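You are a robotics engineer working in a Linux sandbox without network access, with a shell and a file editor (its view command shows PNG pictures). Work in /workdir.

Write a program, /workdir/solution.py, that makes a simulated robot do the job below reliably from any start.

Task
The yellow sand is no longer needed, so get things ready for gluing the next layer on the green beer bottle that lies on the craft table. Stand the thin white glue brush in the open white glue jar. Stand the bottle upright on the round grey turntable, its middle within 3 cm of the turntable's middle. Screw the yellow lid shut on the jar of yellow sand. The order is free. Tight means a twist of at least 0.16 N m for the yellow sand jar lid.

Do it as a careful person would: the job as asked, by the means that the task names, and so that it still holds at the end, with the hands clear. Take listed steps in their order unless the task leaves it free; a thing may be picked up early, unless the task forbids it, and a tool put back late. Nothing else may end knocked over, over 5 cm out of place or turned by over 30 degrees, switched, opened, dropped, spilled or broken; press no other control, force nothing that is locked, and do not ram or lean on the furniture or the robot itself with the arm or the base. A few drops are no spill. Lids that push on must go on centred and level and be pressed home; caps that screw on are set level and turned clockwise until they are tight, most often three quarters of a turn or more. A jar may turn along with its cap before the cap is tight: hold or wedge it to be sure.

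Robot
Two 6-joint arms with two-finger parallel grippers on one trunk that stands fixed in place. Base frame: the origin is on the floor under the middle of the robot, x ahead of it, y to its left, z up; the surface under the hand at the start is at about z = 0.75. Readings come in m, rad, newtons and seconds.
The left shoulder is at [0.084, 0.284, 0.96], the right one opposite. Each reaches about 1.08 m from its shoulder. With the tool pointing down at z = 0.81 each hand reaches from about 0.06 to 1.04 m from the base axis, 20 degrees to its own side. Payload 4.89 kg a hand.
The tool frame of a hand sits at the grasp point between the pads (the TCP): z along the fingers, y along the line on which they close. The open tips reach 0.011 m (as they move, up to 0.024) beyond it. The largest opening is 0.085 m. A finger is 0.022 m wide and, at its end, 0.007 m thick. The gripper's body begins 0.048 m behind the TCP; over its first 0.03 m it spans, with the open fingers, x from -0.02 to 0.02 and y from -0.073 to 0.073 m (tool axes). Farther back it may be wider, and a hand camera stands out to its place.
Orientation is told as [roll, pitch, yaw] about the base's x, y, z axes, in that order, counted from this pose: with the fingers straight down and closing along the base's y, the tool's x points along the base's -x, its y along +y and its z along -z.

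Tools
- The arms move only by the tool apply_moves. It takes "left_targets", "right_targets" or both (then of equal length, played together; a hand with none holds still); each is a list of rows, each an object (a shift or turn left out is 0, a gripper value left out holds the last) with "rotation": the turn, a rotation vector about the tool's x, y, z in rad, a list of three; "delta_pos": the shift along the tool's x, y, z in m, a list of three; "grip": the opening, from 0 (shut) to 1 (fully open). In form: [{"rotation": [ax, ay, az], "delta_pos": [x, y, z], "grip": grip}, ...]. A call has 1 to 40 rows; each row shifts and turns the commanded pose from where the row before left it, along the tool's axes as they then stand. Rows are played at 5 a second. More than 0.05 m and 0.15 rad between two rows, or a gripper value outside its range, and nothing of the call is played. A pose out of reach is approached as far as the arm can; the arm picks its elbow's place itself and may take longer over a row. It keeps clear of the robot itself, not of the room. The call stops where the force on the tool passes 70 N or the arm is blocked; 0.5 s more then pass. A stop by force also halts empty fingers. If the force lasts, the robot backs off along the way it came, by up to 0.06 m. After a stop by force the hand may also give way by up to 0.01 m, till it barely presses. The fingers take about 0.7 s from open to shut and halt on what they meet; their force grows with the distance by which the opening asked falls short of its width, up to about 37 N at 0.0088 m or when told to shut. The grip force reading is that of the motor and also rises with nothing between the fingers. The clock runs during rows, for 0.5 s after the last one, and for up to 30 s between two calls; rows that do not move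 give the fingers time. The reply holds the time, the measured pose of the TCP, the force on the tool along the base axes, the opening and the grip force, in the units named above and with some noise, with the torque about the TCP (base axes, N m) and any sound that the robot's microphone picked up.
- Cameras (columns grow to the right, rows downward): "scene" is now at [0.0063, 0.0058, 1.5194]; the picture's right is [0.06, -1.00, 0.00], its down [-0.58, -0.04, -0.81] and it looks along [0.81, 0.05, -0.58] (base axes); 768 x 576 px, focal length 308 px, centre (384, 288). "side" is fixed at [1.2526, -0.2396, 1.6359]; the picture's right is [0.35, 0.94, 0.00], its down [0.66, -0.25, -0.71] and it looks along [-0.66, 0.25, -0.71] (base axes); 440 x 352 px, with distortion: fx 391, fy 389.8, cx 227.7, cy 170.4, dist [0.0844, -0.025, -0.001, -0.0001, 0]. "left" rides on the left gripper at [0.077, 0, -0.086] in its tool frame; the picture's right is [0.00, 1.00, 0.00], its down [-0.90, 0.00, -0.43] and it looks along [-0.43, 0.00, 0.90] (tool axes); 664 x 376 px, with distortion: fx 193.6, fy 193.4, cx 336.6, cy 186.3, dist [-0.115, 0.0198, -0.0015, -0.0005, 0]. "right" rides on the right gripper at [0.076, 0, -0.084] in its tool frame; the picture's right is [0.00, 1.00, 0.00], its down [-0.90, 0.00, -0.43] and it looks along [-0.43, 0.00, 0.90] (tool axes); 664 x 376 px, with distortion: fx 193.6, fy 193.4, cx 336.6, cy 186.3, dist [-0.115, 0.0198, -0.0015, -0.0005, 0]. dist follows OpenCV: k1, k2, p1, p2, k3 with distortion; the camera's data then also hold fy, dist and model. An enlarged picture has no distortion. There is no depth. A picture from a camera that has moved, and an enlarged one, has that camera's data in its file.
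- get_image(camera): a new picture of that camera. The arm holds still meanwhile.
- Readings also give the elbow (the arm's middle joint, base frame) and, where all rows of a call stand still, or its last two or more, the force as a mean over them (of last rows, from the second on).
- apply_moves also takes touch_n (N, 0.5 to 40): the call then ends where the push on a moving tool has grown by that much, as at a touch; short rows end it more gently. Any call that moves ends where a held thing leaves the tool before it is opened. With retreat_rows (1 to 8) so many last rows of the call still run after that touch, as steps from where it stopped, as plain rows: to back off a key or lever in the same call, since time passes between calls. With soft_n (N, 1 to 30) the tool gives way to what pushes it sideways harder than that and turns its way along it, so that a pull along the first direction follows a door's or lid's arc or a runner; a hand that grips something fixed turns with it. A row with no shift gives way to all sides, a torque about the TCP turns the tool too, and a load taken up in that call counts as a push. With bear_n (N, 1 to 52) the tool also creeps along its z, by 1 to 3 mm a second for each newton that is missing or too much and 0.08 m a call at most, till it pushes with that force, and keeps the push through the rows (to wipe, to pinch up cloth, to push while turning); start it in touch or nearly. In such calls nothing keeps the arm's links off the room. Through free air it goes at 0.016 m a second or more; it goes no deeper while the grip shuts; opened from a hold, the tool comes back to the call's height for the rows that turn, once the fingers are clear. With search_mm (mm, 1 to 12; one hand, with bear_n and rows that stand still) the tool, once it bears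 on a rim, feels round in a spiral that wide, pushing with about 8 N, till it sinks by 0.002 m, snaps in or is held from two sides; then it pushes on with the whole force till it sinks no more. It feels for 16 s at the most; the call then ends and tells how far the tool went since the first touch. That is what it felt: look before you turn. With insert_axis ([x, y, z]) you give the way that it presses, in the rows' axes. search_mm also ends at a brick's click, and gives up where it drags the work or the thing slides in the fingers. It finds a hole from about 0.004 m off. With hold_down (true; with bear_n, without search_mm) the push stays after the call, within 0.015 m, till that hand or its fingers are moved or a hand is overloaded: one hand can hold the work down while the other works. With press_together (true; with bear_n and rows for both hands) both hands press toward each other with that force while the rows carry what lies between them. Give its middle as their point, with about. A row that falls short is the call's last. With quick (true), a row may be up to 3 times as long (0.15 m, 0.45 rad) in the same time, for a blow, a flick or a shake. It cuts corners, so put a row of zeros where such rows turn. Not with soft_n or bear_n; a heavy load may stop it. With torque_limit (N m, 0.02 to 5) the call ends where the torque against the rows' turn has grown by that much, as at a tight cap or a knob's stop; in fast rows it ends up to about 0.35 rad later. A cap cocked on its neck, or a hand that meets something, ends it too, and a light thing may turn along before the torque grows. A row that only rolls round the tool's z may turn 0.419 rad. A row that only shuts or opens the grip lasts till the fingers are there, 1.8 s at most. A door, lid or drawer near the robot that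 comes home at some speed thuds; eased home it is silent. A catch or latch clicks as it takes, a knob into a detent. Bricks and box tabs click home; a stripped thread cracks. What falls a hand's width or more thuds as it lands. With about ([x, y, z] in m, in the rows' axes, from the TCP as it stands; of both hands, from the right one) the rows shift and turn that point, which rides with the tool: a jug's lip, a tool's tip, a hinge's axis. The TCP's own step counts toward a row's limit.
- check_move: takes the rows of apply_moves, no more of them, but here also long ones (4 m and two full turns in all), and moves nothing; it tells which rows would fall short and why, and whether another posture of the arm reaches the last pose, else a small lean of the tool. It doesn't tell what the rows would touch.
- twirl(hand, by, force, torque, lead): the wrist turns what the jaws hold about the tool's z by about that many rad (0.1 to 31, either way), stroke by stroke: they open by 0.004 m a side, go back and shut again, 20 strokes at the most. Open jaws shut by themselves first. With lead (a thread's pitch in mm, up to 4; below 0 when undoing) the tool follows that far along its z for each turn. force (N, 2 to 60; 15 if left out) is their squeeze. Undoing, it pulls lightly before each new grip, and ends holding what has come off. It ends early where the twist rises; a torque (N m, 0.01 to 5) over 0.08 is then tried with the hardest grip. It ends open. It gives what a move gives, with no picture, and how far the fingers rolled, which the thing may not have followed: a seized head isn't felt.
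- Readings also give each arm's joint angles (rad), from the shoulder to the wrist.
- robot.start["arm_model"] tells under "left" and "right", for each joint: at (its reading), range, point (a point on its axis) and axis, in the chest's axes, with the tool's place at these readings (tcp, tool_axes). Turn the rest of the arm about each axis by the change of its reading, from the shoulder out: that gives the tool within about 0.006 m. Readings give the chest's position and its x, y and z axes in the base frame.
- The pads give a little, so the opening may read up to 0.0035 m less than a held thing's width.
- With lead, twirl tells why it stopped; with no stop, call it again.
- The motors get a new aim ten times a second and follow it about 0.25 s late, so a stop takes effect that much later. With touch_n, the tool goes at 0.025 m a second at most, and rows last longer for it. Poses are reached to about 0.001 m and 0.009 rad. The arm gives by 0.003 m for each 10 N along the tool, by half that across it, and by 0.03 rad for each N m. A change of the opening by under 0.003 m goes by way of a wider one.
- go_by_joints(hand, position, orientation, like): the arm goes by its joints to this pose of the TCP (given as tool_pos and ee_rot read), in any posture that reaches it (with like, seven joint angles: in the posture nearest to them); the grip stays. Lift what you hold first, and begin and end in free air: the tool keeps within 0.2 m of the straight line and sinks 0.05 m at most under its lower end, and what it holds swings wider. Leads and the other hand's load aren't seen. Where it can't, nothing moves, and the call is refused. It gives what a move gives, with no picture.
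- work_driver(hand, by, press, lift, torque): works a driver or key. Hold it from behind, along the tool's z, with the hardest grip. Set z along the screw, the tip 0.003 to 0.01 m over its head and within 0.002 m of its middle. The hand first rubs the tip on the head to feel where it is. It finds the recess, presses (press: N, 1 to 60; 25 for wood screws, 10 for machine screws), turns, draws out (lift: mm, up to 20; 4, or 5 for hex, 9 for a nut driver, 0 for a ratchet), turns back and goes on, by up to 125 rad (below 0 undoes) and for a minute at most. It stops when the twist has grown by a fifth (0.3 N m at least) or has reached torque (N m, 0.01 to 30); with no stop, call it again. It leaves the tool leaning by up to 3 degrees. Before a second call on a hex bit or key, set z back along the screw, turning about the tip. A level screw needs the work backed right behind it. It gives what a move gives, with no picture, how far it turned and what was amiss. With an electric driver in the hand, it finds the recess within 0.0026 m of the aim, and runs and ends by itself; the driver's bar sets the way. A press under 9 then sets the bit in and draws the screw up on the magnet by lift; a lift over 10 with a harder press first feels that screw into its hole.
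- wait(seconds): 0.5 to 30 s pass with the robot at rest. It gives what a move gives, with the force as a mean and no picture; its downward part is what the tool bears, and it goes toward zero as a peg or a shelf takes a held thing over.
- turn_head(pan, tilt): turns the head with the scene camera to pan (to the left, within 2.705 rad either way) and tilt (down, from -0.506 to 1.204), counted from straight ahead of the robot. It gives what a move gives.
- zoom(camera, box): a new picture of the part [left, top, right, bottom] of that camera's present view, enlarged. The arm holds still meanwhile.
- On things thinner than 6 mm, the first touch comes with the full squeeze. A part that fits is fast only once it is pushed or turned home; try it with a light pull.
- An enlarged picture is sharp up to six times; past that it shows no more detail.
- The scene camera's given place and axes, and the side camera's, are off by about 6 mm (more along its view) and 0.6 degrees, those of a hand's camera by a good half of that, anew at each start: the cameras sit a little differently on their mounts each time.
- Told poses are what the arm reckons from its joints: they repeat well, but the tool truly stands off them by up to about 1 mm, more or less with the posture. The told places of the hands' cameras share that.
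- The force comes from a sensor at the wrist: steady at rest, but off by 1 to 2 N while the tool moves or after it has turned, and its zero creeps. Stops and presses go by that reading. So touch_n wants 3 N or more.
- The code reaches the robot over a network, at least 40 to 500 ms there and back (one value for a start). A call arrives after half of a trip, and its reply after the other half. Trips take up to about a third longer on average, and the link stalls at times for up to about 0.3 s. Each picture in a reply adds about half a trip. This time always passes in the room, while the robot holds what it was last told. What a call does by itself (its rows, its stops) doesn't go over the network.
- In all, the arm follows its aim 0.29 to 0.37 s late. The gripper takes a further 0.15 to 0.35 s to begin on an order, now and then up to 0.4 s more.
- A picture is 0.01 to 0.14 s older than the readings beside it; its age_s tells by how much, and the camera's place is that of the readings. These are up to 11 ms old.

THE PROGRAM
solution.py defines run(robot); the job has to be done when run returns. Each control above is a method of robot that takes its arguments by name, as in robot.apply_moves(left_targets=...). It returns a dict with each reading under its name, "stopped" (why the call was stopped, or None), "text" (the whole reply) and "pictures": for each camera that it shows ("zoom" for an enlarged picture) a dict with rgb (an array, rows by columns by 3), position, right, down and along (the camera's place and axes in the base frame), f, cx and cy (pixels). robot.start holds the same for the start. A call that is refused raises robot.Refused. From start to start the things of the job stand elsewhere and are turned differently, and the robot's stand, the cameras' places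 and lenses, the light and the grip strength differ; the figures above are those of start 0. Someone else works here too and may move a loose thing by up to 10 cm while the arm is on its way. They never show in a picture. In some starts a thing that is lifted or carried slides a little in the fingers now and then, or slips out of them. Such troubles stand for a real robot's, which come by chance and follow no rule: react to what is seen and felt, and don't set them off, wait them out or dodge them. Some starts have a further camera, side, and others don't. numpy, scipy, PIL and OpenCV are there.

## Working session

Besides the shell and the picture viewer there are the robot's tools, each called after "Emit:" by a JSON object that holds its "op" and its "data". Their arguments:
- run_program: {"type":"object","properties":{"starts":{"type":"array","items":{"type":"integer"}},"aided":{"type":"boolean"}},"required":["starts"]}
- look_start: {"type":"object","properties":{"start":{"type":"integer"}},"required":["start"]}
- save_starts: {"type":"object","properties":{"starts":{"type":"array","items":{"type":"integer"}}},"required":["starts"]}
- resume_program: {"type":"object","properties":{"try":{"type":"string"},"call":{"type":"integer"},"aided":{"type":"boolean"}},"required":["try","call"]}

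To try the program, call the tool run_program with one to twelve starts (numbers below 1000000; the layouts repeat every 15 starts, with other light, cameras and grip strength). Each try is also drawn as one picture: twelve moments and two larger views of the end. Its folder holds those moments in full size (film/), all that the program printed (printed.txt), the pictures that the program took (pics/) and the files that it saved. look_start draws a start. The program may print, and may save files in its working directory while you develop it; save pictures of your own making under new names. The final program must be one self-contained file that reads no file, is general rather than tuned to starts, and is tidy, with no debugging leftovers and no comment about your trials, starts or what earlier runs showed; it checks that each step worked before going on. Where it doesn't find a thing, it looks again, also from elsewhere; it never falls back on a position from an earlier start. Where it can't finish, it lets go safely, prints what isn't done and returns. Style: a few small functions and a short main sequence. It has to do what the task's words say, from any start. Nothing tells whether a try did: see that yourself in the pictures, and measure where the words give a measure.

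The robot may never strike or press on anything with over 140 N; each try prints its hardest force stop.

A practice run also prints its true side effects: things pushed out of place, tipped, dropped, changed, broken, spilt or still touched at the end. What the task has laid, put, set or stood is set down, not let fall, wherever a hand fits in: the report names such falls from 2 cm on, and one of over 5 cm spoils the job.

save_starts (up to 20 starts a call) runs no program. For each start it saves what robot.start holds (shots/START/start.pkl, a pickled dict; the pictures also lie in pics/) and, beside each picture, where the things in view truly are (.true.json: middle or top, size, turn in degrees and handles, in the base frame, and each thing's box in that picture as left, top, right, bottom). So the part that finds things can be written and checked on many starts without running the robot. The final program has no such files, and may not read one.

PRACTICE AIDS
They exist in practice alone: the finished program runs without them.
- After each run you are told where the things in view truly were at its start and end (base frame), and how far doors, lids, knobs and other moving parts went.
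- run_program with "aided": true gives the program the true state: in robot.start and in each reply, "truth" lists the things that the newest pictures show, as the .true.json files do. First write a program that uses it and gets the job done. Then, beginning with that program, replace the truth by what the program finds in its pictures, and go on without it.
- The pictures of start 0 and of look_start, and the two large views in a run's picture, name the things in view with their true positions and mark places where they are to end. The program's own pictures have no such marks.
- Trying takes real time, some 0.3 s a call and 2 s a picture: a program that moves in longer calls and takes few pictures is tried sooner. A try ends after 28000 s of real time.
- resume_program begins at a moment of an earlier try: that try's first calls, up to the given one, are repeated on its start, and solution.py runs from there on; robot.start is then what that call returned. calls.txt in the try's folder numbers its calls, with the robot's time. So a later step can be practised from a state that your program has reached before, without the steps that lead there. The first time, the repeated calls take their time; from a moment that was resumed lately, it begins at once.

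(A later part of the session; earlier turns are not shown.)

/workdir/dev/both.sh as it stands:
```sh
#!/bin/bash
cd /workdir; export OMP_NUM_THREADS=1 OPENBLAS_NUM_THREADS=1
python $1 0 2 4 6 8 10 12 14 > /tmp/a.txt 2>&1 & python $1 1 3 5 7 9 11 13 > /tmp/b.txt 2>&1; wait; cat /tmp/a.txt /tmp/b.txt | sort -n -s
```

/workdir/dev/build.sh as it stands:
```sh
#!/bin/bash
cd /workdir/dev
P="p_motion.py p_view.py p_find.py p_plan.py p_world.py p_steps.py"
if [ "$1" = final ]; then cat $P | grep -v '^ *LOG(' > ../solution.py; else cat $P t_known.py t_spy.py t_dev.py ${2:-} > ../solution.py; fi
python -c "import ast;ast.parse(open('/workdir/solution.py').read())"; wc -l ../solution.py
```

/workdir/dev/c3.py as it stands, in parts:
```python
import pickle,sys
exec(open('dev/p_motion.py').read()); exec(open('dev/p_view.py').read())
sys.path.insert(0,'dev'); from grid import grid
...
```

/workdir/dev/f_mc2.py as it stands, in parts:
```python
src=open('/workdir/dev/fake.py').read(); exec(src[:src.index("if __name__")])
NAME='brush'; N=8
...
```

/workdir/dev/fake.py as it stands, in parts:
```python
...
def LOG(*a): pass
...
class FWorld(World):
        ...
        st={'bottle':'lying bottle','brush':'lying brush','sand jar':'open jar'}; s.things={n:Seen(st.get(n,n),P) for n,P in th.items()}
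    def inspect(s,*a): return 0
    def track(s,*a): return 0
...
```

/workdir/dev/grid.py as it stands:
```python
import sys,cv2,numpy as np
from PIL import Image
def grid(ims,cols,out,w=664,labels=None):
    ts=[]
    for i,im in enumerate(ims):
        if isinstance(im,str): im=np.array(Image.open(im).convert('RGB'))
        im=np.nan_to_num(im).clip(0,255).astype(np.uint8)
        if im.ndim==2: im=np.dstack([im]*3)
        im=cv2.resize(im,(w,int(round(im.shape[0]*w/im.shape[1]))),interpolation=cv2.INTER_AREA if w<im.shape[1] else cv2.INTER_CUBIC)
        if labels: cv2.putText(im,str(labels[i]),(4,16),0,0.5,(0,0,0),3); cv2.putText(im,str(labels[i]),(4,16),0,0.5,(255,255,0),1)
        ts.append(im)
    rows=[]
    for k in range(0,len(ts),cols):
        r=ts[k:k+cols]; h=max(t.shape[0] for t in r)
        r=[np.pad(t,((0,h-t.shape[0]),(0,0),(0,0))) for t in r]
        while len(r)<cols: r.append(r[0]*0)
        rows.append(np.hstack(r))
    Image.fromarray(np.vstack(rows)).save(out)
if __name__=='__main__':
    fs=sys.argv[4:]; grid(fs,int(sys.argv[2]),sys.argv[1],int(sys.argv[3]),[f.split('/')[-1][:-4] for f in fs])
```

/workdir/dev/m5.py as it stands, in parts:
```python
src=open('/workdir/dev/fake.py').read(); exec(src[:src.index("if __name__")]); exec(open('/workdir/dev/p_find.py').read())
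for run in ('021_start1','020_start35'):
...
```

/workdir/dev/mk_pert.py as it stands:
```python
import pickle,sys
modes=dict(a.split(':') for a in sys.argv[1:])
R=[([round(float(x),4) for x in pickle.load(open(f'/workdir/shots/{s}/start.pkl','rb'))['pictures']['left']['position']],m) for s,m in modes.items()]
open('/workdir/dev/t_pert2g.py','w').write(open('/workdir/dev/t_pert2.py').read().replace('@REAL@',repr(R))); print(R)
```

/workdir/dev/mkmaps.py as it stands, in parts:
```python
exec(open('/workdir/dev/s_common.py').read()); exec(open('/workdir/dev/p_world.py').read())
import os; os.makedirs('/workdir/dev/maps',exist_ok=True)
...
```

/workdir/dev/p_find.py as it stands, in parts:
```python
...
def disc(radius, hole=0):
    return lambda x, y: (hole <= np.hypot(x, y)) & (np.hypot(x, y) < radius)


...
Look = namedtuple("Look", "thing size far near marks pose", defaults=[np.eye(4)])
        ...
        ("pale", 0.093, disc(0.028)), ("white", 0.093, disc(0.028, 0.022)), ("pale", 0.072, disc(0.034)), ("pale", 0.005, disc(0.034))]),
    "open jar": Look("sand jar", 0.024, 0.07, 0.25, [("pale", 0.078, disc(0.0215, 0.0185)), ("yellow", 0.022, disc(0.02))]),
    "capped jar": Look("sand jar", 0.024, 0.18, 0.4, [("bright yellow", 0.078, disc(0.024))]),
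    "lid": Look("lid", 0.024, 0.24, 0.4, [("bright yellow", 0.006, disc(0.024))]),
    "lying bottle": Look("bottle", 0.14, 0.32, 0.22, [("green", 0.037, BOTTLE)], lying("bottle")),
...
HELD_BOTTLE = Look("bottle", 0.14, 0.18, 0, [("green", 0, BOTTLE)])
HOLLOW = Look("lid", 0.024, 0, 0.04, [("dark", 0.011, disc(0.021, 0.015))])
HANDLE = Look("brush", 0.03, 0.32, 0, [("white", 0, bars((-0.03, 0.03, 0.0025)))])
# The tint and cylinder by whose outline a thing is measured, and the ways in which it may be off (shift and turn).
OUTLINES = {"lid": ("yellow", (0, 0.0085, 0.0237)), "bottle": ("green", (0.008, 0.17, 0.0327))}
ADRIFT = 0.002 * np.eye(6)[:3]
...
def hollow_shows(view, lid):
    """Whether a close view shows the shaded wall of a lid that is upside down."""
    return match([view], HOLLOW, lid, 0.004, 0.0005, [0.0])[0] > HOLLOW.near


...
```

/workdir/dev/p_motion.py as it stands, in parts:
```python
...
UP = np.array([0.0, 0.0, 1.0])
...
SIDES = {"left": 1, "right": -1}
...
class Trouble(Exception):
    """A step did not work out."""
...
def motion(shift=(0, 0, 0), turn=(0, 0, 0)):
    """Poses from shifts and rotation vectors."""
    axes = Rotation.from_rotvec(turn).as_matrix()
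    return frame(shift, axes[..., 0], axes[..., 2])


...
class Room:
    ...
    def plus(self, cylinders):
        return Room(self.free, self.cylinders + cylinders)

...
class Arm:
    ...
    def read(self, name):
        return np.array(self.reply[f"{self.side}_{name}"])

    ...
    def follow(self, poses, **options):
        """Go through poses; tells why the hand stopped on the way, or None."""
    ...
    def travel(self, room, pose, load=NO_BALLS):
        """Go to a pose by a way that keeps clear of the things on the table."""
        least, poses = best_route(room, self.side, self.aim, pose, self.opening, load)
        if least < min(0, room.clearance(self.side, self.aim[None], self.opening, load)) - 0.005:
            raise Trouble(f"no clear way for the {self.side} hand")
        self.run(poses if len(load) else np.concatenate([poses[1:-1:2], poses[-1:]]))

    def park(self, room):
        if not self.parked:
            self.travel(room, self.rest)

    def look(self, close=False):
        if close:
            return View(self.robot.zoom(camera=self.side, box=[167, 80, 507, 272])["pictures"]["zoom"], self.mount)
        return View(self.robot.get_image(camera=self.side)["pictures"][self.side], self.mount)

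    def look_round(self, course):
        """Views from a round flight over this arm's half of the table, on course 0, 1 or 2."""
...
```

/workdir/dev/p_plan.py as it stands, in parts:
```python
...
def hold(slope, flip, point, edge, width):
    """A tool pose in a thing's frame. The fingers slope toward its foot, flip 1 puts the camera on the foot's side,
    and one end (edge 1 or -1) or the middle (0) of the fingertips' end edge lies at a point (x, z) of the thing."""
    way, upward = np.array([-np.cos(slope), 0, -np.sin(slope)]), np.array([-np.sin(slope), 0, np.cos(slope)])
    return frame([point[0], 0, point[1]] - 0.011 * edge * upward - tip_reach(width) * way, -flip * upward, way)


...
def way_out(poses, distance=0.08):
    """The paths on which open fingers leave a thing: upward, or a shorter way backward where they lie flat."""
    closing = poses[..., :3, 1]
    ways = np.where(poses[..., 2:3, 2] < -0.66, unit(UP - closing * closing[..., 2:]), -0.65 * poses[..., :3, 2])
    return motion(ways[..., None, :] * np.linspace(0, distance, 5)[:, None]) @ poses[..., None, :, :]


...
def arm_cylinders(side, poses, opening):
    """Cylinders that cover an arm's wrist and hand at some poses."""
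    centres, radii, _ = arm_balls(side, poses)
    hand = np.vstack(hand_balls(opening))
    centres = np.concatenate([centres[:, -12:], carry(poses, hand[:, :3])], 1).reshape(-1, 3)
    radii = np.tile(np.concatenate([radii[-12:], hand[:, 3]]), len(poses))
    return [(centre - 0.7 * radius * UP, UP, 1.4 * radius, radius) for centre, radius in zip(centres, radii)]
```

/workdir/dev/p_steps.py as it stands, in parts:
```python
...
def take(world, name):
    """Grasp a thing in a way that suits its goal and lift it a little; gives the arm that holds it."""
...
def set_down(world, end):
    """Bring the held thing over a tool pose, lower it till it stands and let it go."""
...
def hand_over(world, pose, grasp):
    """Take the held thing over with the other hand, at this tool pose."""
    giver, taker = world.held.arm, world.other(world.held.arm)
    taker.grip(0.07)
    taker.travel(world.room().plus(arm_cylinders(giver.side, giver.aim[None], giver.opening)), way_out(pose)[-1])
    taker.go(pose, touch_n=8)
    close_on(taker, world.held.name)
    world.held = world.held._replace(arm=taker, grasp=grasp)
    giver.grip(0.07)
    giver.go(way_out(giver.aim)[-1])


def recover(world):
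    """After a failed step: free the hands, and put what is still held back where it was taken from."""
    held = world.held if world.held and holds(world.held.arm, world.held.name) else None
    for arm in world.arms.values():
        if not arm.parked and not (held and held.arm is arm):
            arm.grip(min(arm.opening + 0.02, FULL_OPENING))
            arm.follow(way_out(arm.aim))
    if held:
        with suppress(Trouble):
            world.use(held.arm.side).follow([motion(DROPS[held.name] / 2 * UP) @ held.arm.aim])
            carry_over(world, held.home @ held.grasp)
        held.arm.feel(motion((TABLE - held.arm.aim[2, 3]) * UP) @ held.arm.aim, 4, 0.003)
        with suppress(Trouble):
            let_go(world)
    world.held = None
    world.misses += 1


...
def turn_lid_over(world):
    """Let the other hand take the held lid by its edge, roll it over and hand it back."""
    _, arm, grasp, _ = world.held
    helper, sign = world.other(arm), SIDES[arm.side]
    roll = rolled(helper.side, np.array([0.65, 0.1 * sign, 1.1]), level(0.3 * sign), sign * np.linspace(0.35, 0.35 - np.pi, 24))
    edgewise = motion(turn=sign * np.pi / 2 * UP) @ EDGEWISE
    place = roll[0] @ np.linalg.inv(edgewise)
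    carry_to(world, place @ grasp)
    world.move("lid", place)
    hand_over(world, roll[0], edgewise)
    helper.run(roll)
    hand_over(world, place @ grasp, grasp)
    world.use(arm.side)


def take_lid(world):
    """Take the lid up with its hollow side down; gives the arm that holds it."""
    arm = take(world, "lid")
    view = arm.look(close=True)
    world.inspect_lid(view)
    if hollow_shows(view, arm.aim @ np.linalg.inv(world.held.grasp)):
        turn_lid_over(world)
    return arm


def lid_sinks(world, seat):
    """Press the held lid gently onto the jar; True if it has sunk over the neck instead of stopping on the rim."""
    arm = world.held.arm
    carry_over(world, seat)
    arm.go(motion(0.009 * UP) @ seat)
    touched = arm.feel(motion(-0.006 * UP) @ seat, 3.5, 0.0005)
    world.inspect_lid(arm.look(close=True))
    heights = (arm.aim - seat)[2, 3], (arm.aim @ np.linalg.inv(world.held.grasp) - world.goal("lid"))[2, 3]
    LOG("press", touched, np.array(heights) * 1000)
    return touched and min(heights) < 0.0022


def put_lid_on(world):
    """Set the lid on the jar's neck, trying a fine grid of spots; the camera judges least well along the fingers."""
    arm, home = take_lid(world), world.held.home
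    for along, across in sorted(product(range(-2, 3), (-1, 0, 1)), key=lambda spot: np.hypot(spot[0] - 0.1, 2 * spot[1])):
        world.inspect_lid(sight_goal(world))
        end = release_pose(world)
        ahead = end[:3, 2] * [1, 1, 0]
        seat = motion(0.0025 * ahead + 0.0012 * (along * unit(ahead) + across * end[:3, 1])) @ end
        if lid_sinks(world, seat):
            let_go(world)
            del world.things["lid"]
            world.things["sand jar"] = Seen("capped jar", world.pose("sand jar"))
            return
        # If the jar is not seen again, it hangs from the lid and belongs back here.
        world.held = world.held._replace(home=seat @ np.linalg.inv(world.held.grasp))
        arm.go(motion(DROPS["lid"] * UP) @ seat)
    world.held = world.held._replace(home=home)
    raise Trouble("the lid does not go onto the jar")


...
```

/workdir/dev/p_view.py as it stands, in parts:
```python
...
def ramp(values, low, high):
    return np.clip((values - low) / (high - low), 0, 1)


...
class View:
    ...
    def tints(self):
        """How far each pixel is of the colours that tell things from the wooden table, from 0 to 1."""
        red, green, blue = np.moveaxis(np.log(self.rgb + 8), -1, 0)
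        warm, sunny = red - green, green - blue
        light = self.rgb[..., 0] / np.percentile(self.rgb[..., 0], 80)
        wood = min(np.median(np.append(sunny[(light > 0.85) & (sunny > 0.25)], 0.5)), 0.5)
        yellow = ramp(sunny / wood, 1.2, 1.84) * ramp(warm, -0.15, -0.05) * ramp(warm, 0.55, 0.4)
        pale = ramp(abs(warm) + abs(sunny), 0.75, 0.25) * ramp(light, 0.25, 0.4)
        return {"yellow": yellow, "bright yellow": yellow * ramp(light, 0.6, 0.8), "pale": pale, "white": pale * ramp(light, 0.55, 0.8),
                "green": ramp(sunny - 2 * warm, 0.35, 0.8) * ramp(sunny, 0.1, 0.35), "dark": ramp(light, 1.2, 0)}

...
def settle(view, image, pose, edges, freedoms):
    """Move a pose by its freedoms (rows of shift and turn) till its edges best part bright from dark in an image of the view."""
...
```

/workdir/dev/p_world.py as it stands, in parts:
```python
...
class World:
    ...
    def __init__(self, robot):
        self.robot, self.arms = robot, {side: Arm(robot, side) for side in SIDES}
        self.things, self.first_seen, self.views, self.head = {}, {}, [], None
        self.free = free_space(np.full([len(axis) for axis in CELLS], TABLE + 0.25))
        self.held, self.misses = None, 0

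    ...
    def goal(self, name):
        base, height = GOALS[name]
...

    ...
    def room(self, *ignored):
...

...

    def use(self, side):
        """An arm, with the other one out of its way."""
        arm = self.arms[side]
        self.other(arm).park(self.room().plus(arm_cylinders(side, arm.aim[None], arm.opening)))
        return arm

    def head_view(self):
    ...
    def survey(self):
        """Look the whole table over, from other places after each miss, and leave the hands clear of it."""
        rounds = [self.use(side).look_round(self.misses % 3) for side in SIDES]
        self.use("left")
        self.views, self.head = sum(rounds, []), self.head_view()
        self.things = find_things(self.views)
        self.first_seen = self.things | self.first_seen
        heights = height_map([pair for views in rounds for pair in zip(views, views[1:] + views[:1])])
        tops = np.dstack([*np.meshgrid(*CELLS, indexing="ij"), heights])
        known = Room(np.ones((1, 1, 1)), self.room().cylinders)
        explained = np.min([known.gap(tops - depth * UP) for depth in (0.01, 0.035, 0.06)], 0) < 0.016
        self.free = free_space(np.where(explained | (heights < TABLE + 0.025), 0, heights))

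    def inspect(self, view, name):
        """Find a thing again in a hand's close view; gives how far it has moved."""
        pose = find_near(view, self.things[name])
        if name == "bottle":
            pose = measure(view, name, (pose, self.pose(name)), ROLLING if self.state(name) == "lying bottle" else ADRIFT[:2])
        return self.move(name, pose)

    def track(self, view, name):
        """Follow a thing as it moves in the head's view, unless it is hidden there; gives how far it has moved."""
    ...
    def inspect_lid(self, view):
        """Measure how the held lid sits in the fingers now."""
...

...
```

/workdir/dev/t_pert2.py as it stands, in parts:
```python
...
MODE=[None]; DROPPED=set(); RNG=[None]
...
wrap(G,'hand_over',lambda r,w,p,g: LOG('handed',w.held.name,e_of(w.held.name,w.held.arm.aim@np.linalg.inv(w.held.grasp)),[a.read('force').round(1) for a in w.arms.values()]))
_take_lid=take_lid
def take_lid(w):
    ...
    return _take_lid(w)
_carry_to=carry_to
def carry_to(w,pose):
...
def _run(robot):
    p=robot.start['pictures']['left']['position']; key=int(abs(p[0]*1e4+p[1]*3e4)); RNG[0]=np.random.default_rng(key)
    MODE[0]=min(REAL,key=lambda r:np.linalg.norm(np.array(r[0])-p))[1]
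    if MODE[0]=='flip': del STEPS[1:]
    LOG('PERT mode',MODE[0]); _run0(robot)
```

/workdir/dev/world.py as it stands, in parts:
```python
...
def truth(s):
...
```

```bash
cd /workdir; cat > dev/s42.py <<'E'
exec(open('/workdir/dev/s_common.py').read())
S=[s for s in pickle.load(open('/tmp/lid3.pkl','rb')) if s[1]=='press']
for a,kind,tilt,v,P,tool in S:
    slope=np.arcsin(-tool[2,2]); g=HOLDS['lid'][np.argmin(abs(np.array(STEEP)-slope))]; N=tool@np.linalg.inv(g)
    light=v.rgb[..., 0] / np.percentile(v.rgb[..., 0], 80); out=[]
    for m in (v.tints['yellow']*light.clip(0,1),v.tints['yellow']*light.clip(0,1)**.5):
        f,Q=settle(v,m,motion((N-P)[:3,3])@P,partial(cylinder_edges,*OUTLINES['lid'][1]),ADRIFT); out.append((Q[2,3]-0.823)*1000)
    n=(N[2,3]-0.823)*1000
    print(a,tilt,f'true {(P[2,3]-0.823)*1000:.1f} nominal {n:.1f} cam',np.round(out,1),'mean',np.round((np.array(out)+n)/2,1))
E
python dev/s42.py
```

```text
027_start13:27 0 true 0.5 nominal -0.6 cam [0.8 1.5] mean [0.1 0.4]
027_start69:27 0 true 5.5 nominal 5.0 cam [5.1 5.5] mean [5.1 5.2]
027_start69:29 0 true 4.5 nominal 4.8 cam [5.2 5.1] mean [5.  4.9]
027_start69:31 0 true 0.5 nominal 0.1 cam [0.7 0.8] mean [0.4 0.5]
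027_start70:27 0 true 0.5 nominal 1.1 cam [-1.6  0.3] mean [-0.2  0.7]
027_start71:27 0 true 4.5 nominal 6.0 cam [4.5 4.7] mean [5.2 5.4]
027_start71:29 0 true 5.5 nominal 6.0 cam [4.8 4.8] mean [5.4 5.4]
027_start71:31 0 true 4.5 nominal 6.0 cam [4.8 4.7] mean [5.4 5.4]
027_start71:33 0 true 5.5 nominal 6.0 cam [4.7 4.9] mean [5.4 5.5]
027_start72:27 0 true 0.5 nominal 0.5 cam [-0.5  0.4] mean [-0.   0.5]
027_start74:27 0 true 0.5 nominal -0.4 cam [1.9 1.9] mean [0.7 0.7]
030_start75:53 0 true 0.5 nominal -0.2 cam [0.4 0.2] mean [ 0.1 -0. ]
030_start76:55 0 true 0.5 nominal 1.2 cam [-0.2  0. ] mean [0.5 0.6]
030_start79:29 0 true 0.5 nominal 0.9 cam [0.5 0.8] mean [0.7 0.8]
030_start83:53 0 true 0.5 nominal 0.1 cam [-0.2  0. ] mean [-0.1  0.1]
034_start77:27 1 true 0.5 nominal -0.2 cam [2.1 2.4] mean [0.9 1.1]
034_start78:53 0 true 0.5 nominal -0.6 cam [0.5 0.6] mean [-0.1 -0. ]
034_start80:27 0 true 4.5 nominal 4.3 cam [4.9 4.9] mean [4.6 4.6]
034_start80:29 0 true 5.5 nominal 4.6 cam [5.3 5.4] mean [4.9 5. ]
034_start80:31 0 true 0.5 nominal -0.2 cam [0.3 0.4] mean [0.  0.1]
034_start81:27 0 true 0.5 nominal -0.1 cam [1.  0.9] mean [0.4 0.4]
034_start82:27 0 true 0.5 nominal 0.3 cam [-1. -1.] mean [-0.3 -0.3]
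034_start86:27 0 true 0.5 nominal 0.1 cam [-0.6 -0.5] mean [-0.3 -0.2]
39_start100:28 1 true 5.5 nominal 7.1 cam [5.6 6. ] mean [6.3 6.6]
39_start100:30 1 true 5.5 nominal 6.9 cam [5.8 6.1] mean [6.4 6.5]
039_start86:133 1 true 5.5 nominal 3.9 cam [5.1 5.1] mean [4.5 4.5]
039_start86:135 2 true 5.5 nominal 4.4 cam [5.3 5.3] mean [4.9 4.9]
039_start86:137 13 true 9.5 nominal 3.8 cam [2.5 2.7] mean [3.2 3.3]
039_start89:55 0 true 0.5 nominal -4.2 cam [-0.7 -0.2] mean [-2.4 -2.2]
039_start90:55 2 true 0.5 nominal 0.7 cam [-0.8 -0.5] mean [-0.1  0.1]
039_start91:55 1 true 5.5 nominal 5.7 cam [4.2 4.3] mean [5. 5.]
039_start91:57 1 true 5.5 nominal 5.9 cam [4.1 5.7] mean [5.  5.8]
039_start91:59 1 true 4.5 nominal 5.3 cam [3.8 4.1] mean [4.6 4.7]
039_start91:61 1 true 5.5 nominal 5.6 cam [4.1 5.4] mean [4.8 5.5]
```

```bash
cd /workdir; python - <<'E'
import re
def sub(f,a,b):
    s=open(f).read(); assert s.count(a)==1,(f,a,s.count(a)); open(f,'w').write(s.replace(a,b))
sub('dev/p_view.py','''        return {"yellow": yellow, "bright yellow": yellow * ramp(light, 0.6, 0.8), "pale": pale, "white": pale * ramp(light, 0.55, 0.8),
                "green": ramp(sunny - 2 * warm, 0.35, 0.8) * ramp(sunny, 0.1, 0.35), "dark": ramp(light, 1.2, 0)}''',
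'''        return {"yellow": yellow, "lit yellow": yellow * np.sqrt(ramp(light, 0, 1)), "bright yellow": yellow * ramp(light, 0.6, 0.8),
                "green": ramp(sunny - 2 * warm, 0.35, 0.8) * ramp(sunny, 0.1, 0.35),
                "pale": pale, "white": pale * ramp(light, 0.55, 0.8), "dark": ramp(light, 1.2, 0)}''')
sub('dev/p_find.py','OUTLINES = {"lid": ("yellow",','OUTLINES = {"lid": ("lit yellow",')
sub('dev/p_find.py','0.07, 0.25, [("pale", 0.078, disc(0.0215, 0.0185)), ("yellow", 0.022, disc(0.02))]','0.07, 0.22, [("pale", 0.078, disc(0.0215, 0.0185)), ("yellow", 0.025, disc(0.02))]')
sub('dev/p_find.py','Look("lid", 0.024, 0.24, 0.4,','Look("lid", 0.024, 0.24, 0.27,')
sub('dev/p_find.py','Look("lid", 0.024, 0, 0.04,','Look("lid", 0.024, 0, 0.07,')
sub('dev/p_find.py','the shaded wall of a lid that is upside down','the shaded inner wall of a lid that lies upside down')
sub('dev/p_world.py','self.held, self.misses = None, 0','self.held, self.lid_upturned, self.misses = None, False, 0')
sub('dev/p_world.py','''    def use(self, side):
        """An arm, with the other one out of its way."""
        arm = self.arms[side]
        self.other(arm).park(self.room().plus(arm_cylinders(side, arm.aim[None], arm.opening)))
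        return arm
''','''    def room_for(self, arm):
        other = self.other(arm)
        return self.room().plus(arm_cylinders(other.side, other.aim[None], other.opening))

    def park(self, *arms):
        for arm in arms:
            if not arm.parked:
                arm.travel(self.room_for(arm), arm.rest)

    def use(self, side):
        """An arm, with the other one out of its way."""
        self.park(self.other(self.arms[side]))
        return self.arms[side]
''')
sub('dev/p_world.py','''        rounds = [self.use(side).look_round(self.misses % 3) for side in SIDES]
        self.use("left")
''','''        self.park(*self.arms.values())
        rounds = [self.use(side).look_round(self.misses % 3) for side in SIDES]
        self.park(*self.arms.values())
''')
sub('dev/p_world.py','''ADRIFT[:2])
''','''ADRIFT[:2])
        if name == "lid":
            self.lid_upturned = hollow_shows(view, pose)
''')
sub('dev/p_motion.py','''    def park(self, room):
        if not self.parked:
            self.travel(room, self.rest)

''','')
sub('dev/p_steps.py','''    taker.travel(world.room().plus(arm_cylinders(giver.side, giver.aim[None], giver.opening)), way_out(pose)[-1])''','''    taker.travel(world.room_for(taker), way_out(pose)[-1])''')
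sub('dev/p_steps.py','''    hand_over(world, place @ grasp, grasp)
    world.use(arm.side)


def take_lid(world):
    """Take the lid up with its hollow side down; gives the arm that holds it."""
    arm = take(world, "lid")
    view = arm.look(close=True)
    world.inspect_lid(view)
    if hollow_shows(view, arm.aim @ np.linalg.inv(world.held.grasp)):
        turn_lid_over(world)
    return arm


def lid_sinks(world, seat):
    """Press the held lid gently onto the jar; True if it has sunk over the neck instead of stopping on the rim."""
    arm = world.held.arm
''','''    hand_over(world, place @ grasp, grasp)
    world.park(helper)


def lid_sinks(world, seat, first_grasp):
    """Press the held lid gently onto the jar; True if most measures say that it has sunk over the neck, not stopped on the rim."""
    _, arm, last_grasp, _ = world.held
''')
sub('dev/p_steps.py','''    heights = (arm.aim - seat)[2, 3], (arm.aim @ np.linalg.inv(world.held.grasp) - world.goal("lid"))[2, 3]
    LOG("press", touched, np.array(heights) * 1000)
    return touched and min(heights) < 0.0022
''','''    heights = (arm.aim @ np.linalg.inv([first_grasp, last_grasp, world.held.grasp]) - world.goal("lid"))[:, 2, 3]
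    LOG("press", touched, heights * 1000)
    return touched and np.median(heights) < 0.0029
''')
sub('dev/p_steps.py','''    arm, home = take_lid(world), world.held.home
''','''    take(world, "lid")
    if world.lid_upturned:
        turn_lid_over(world)
    _, arm, grasp, home = world.held
''')
sub('dev/p_steps.py','if lid_sinks(world, seat):','if lid_sinks(world, seat, grasp):')
sub('dev/p_steps.py','''    world.use(arm.side)
    set_down(world, home @ grasp)''','''    world.park(helper)
    set_down(world, home @ grasp)''')
sub('dev/p_steps.py','''            world.use(held.arm.side).follow([motion(DROPS[held.name] / 2 * UP) @ held.arm.aim])
''','''            world.park(world.other(held.arm))
            held.arm.follow([motion(DROPS[held.name] / 2 * UP) @ held.arm.aim])
''')
E
grep -n "use(" dev/p_*.py; grep -n "'lit yellow'\|y\*light" dev/s41.py | head -2
sed -i "s/return {'y':y,.*/return {'lit':v.tints['lit yellow']}/" dev/s41.py; python dev/s41.py 0; grep -n -e hollow -e handed -e press -e "measure lid" -e "inspect lid" runs/039_start89/log.txt | cut -c1-150
```

```text
dev/p_steps.py:25:        arm = world.use(side)
dev/p_world.py:61:    def use(self, side):
dev/p_world.py:73:        rounds = [self.use(side).look_round(self.misses % 3) for side in SIDES]
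8:    return {'y':y,'by':v.tints['bright yellow'],'y*.4-.6':y*ramp(light,.4,.6),'y*.3-.7':y*ramp(light,.3,.7),'y*.45-.55':y*ramp(light,.45,.55),'y2':y2,'y2*.4-.6':y2*ramp(light,.4,.6),'y3*.3-.7':y3*ramp(light,.3,.7),'y*light':y*light.clip(0,1),'y3*light':y3*light.clip(0,1)}
lit        mean [ 0.64 -0.03 -0.24] sd [1.13 0.91 0.91] z [-3.  -2.7 -2.   1.8  2.   2.1] fit [0.37 0.37 0.66]
5:[86] inspect lid moved 0.003 90 [-2.1 -1.4  0.5]a0.0t0
6:[94] measure lid s80 shift [-1.039 -1.816 -1.52 ] [-1.6 -1.9 -0.9]a0.1t0
7:[94] hollow False 0.02 true tilt 0
15:[194] inspect lid moved 0.004 44 [-0.8 -1.9  0.5]a0.0t180
16:[203] measure lid s82 shift [ 0.769 -1.386  1.881] [-0.2 -1.6  1.7]a0.1t180
17:[203] hollow True 0.114 true tilt 180
18:[241] handed lid [-1.6 -1.3  0.9]a20.1t160 [array([ -2.3,   3. , -16.1]), array([-0.3, -3.9, -0.1])]
20:[259] handed lid [-1.4 -0.6 -2.5]a20.1t20 [array([2.1, 1.1, 0.2]), array([ 4.6, -3.4,  0.1])]
22:[288] measure lid s83 shift [-0.793 -0.765  2.418] [ 0.7 -1.4 -0.2]a0.2t0
23:[299] measure lid s85 shift [-0.117 -0.164  0.6  ] [ 0.5 -1.6  0.2]a0.2t0
24:[299] press True [0.109 0.714]
28:[344] handed sand jar [ 0.3 -0.1  0.2]a0.0t0 [array([-1.9,  1.8, -8.9]), array([-0.1, -1.5, -0.3])]
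29:[350] measure lid s94 shift [-1.7  -1.42  2.3 ] [-1.7 -1.4  1.8]a0.0t0
35:[408] handed sand jar [ 1.4  0.6 -0.4]a0.0t0 [array([0.3, 0.5, 0.3]), array([ 0.3,  0.1, -0.1])]
```

```bash
cd /workdir; python - <<'E'
s=open('dev/t_pert2.py').read()
a=s.index('_take_lid=take_lid'); b=s.index('_carry_to=carry_to')
s=s[:a]+'''_put=put_lid_on
def put_lid_on(w):
    if MODE[0]=='flip' and 'flip' not in DROPPED:
        DROPPED.add('flip'); arm=take(w,'lid'); LOG('PERT flip'); turn_lid_over(w); raise Trouble('flipped for a test')
    return _put(w)
_take=take
def take(w,name):
    if MODE[0]=='alone' and name=='sand jar' and 'alone' not in DROPPED:
        DROPPED.add('alone'); old=HOLDS[name]; HOLDS[name]=[hold(slope,-1,(0.003,0.0755),-1,0.047) for slope in STEEP]; LOG('PERT alone')
        try: return _take(w,name)
        finally: HOLDS[name]=old
    return _take(w,name)
'''+s[b:]
s=s.replace("if MODE[0]=='flip': del STEPS[1:]","if MODE[0] in('flip','alone'): del STEPS[1:]")
open('dev/t_pert2.py','w').write(s)
s=open('dev/fake.py').read()
s=s.replace("def inspect(s,*a): return 0","def inspect(s,*a): s.lid_upturned=bool(os.environ.get('FLIP')); return 0")
open('dev/fake.py','w').write(s)
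E
dev/both.sh dev/fake.py; STEPS=shut_jar FLIP=1 dev/both.sh dev/fake.py
```

```text
0 lid l1 13/56 az48 | san l0 48/44 az54 | bot r0 15/43 az18 | bru l0 26/59 az102  carry_to<carry_over:10
1 lid l2 57/46 az-54 | san r0 34/31 az54 | bot r2 58/49 az30 | bru l0 26/64 az102  carry_to<carry_over:11 carry_to<carry_over:9
2 lid l1 40/64 az-96 | san l0 59/59 az-102 | bot r0 70/42 az24 | bru l0 33/39 az108  carry_to<carry_over:10
3 lid l1 57/31 az102 | san l0 26/24 az96 | bot r0 60/43 az18 | bru l0 26/60 az96  carry_to<carry_over:10 carry_to<carry_over:8
4 lid l0 39/43 az-114 | san l0 34/29 az-114 | bot r0 17/27 az-0 | bru l0 30/59 az96  carry_to<carry_over:10 carry_to<carry_over:11 carry_to<carry_over:9
5 lid l1 58/41 az-108 | san l0 38/33 az-96 | bot r0 16/43 az18 | bru l0 26/61 az96  carry_to<carry_over:10 carry_to<carry_over:11
6 lid l1 55/36 az-66 | san l0 39/36 az108 | bot r0 60/43 az18 | bru l0 26/59 az96  carry_to<carry_over:10
7 lid l2 58/44 az-36 | san r1 58/58 az42 | bot r2 58/43 az30 | bru l0 33/39 az108  carry_to<carry_over:11 carry_to<carry_over:9
8 lid l2 41/40 az-42 | san r1 35/35 az72 | bot r0 70/42 az24 | bru l0 33/39 az108  carry_to<carry_over:11
9 lid l2 57/26 az24 | san l0 17/15 az138 | bot r0 55/40 az12 | bru l2 22/50 az96  carry_to<carry_over:11 carry_to<carry_over:5
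10 lid l0 30/30 az-60 | san l0 20/19 az-162 | bot r2 58/49 az30 | bru l0 26/59 az96  carry_to<carry_over:10 carry_to<carry_over:9
11 lid l3 26/76 az-78 | san l0 68/68 az-84 | bot r0 63/42 az24 | bru l0 33/39 az108  carry_to<carry_over:11
12 lid r0 40/35 az102 | san l0 32/29 az102 | bot r2 22/47 az24 | bru l2 7/55 az96  carry_to<carry_over:10 carry_to<carry_over:9
13 lid l1 19/38 az54 | san r0 37/37 az60 | bot r0 70/42 az24 | bru l0 33/39 az108  carry_to<carry_over:10
14 lid l1 12/42 az48 | san l0 41/41 az48 | bot r0 63/42 az24 | bru l0 33/39 az108  carry_to<carry_over:10
0 lid l1 13/56 az48 | san l0 48/44 az54  carry_to<carry_over:10
1 lid l2 57/46 az-54 | san r0 34/31 az54  carry_to<carry_over:11
2 lid l1 40/64 az-96 | san l0 59/59 az-102  carry_to<carry_over:10
3 lid l1 57/31 az102 | san l0 26/24 az96  carry_to<carry_over:10 carry_to<carry_over:8
4 lid l0 39/43 az-114 | san l0 34/29 az-114  carry_to<carry_over:10 carry_to<carry_over:11
5 lid l1 58/41 az-108 | san l0 38/33 az-96  carry_to<carry_over:10 carry_to<carry_over:11
6 lid l1 55/36 az-66 | san l0 39/36 az108  carry_to<carry_over:10
7 lid l2 58/44 az-36 | san r1 58/58 az42  carry_to<carry_over:11
8 lid l2 41/40 az-42 | san r1 35/35 az72  carry_to<carry_over:11
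9 lid l2 57/26 az24 | san l0 17/15 az138  carry_to<carry_over:11 carry_to<carry_over:5
10 lid l0 30/30 az-60 | san l0 20/19 az-162  carry_to<carry_over:10
11 lid l3 26/76 az-78 | san l0 68/68 az-84  hand_over<turn_lid_over:8 park<turn_lid_over:8 carry_to<carry_over:11
12 lid r0 40/35 az102 | san l0 32/29 az102  carry_to<carry_over:10
13 lid l1 19/38 az54 | san r0 37/37 az60  carry_to<carry_over:10
14 lid l1 12/42 az48 | san l0 41/41 az48  carry_to<carry_over:10
```

```bash
cd /workdir; python dev/mk_pert.py 86:flip 92:drop 87:flip 93:alone 100:real 95:alone; dev/build.sh dev t_pert2g.py
```

```text
[([0.4404, 0.3263, 1.1662], 'flip'), ([0.5449, 0.3011, 1.1957], 'drop'), ([0.4421, 0.2106, 1.1904], 'flip'), ([0.4368, 0.3468, 1.228], 'alone'), ([0.5547, 0.4574, 1.186], 'real'), ([0.4081, 0.4089, 1.1861], 'alone')]
1172 ../solution.py
```

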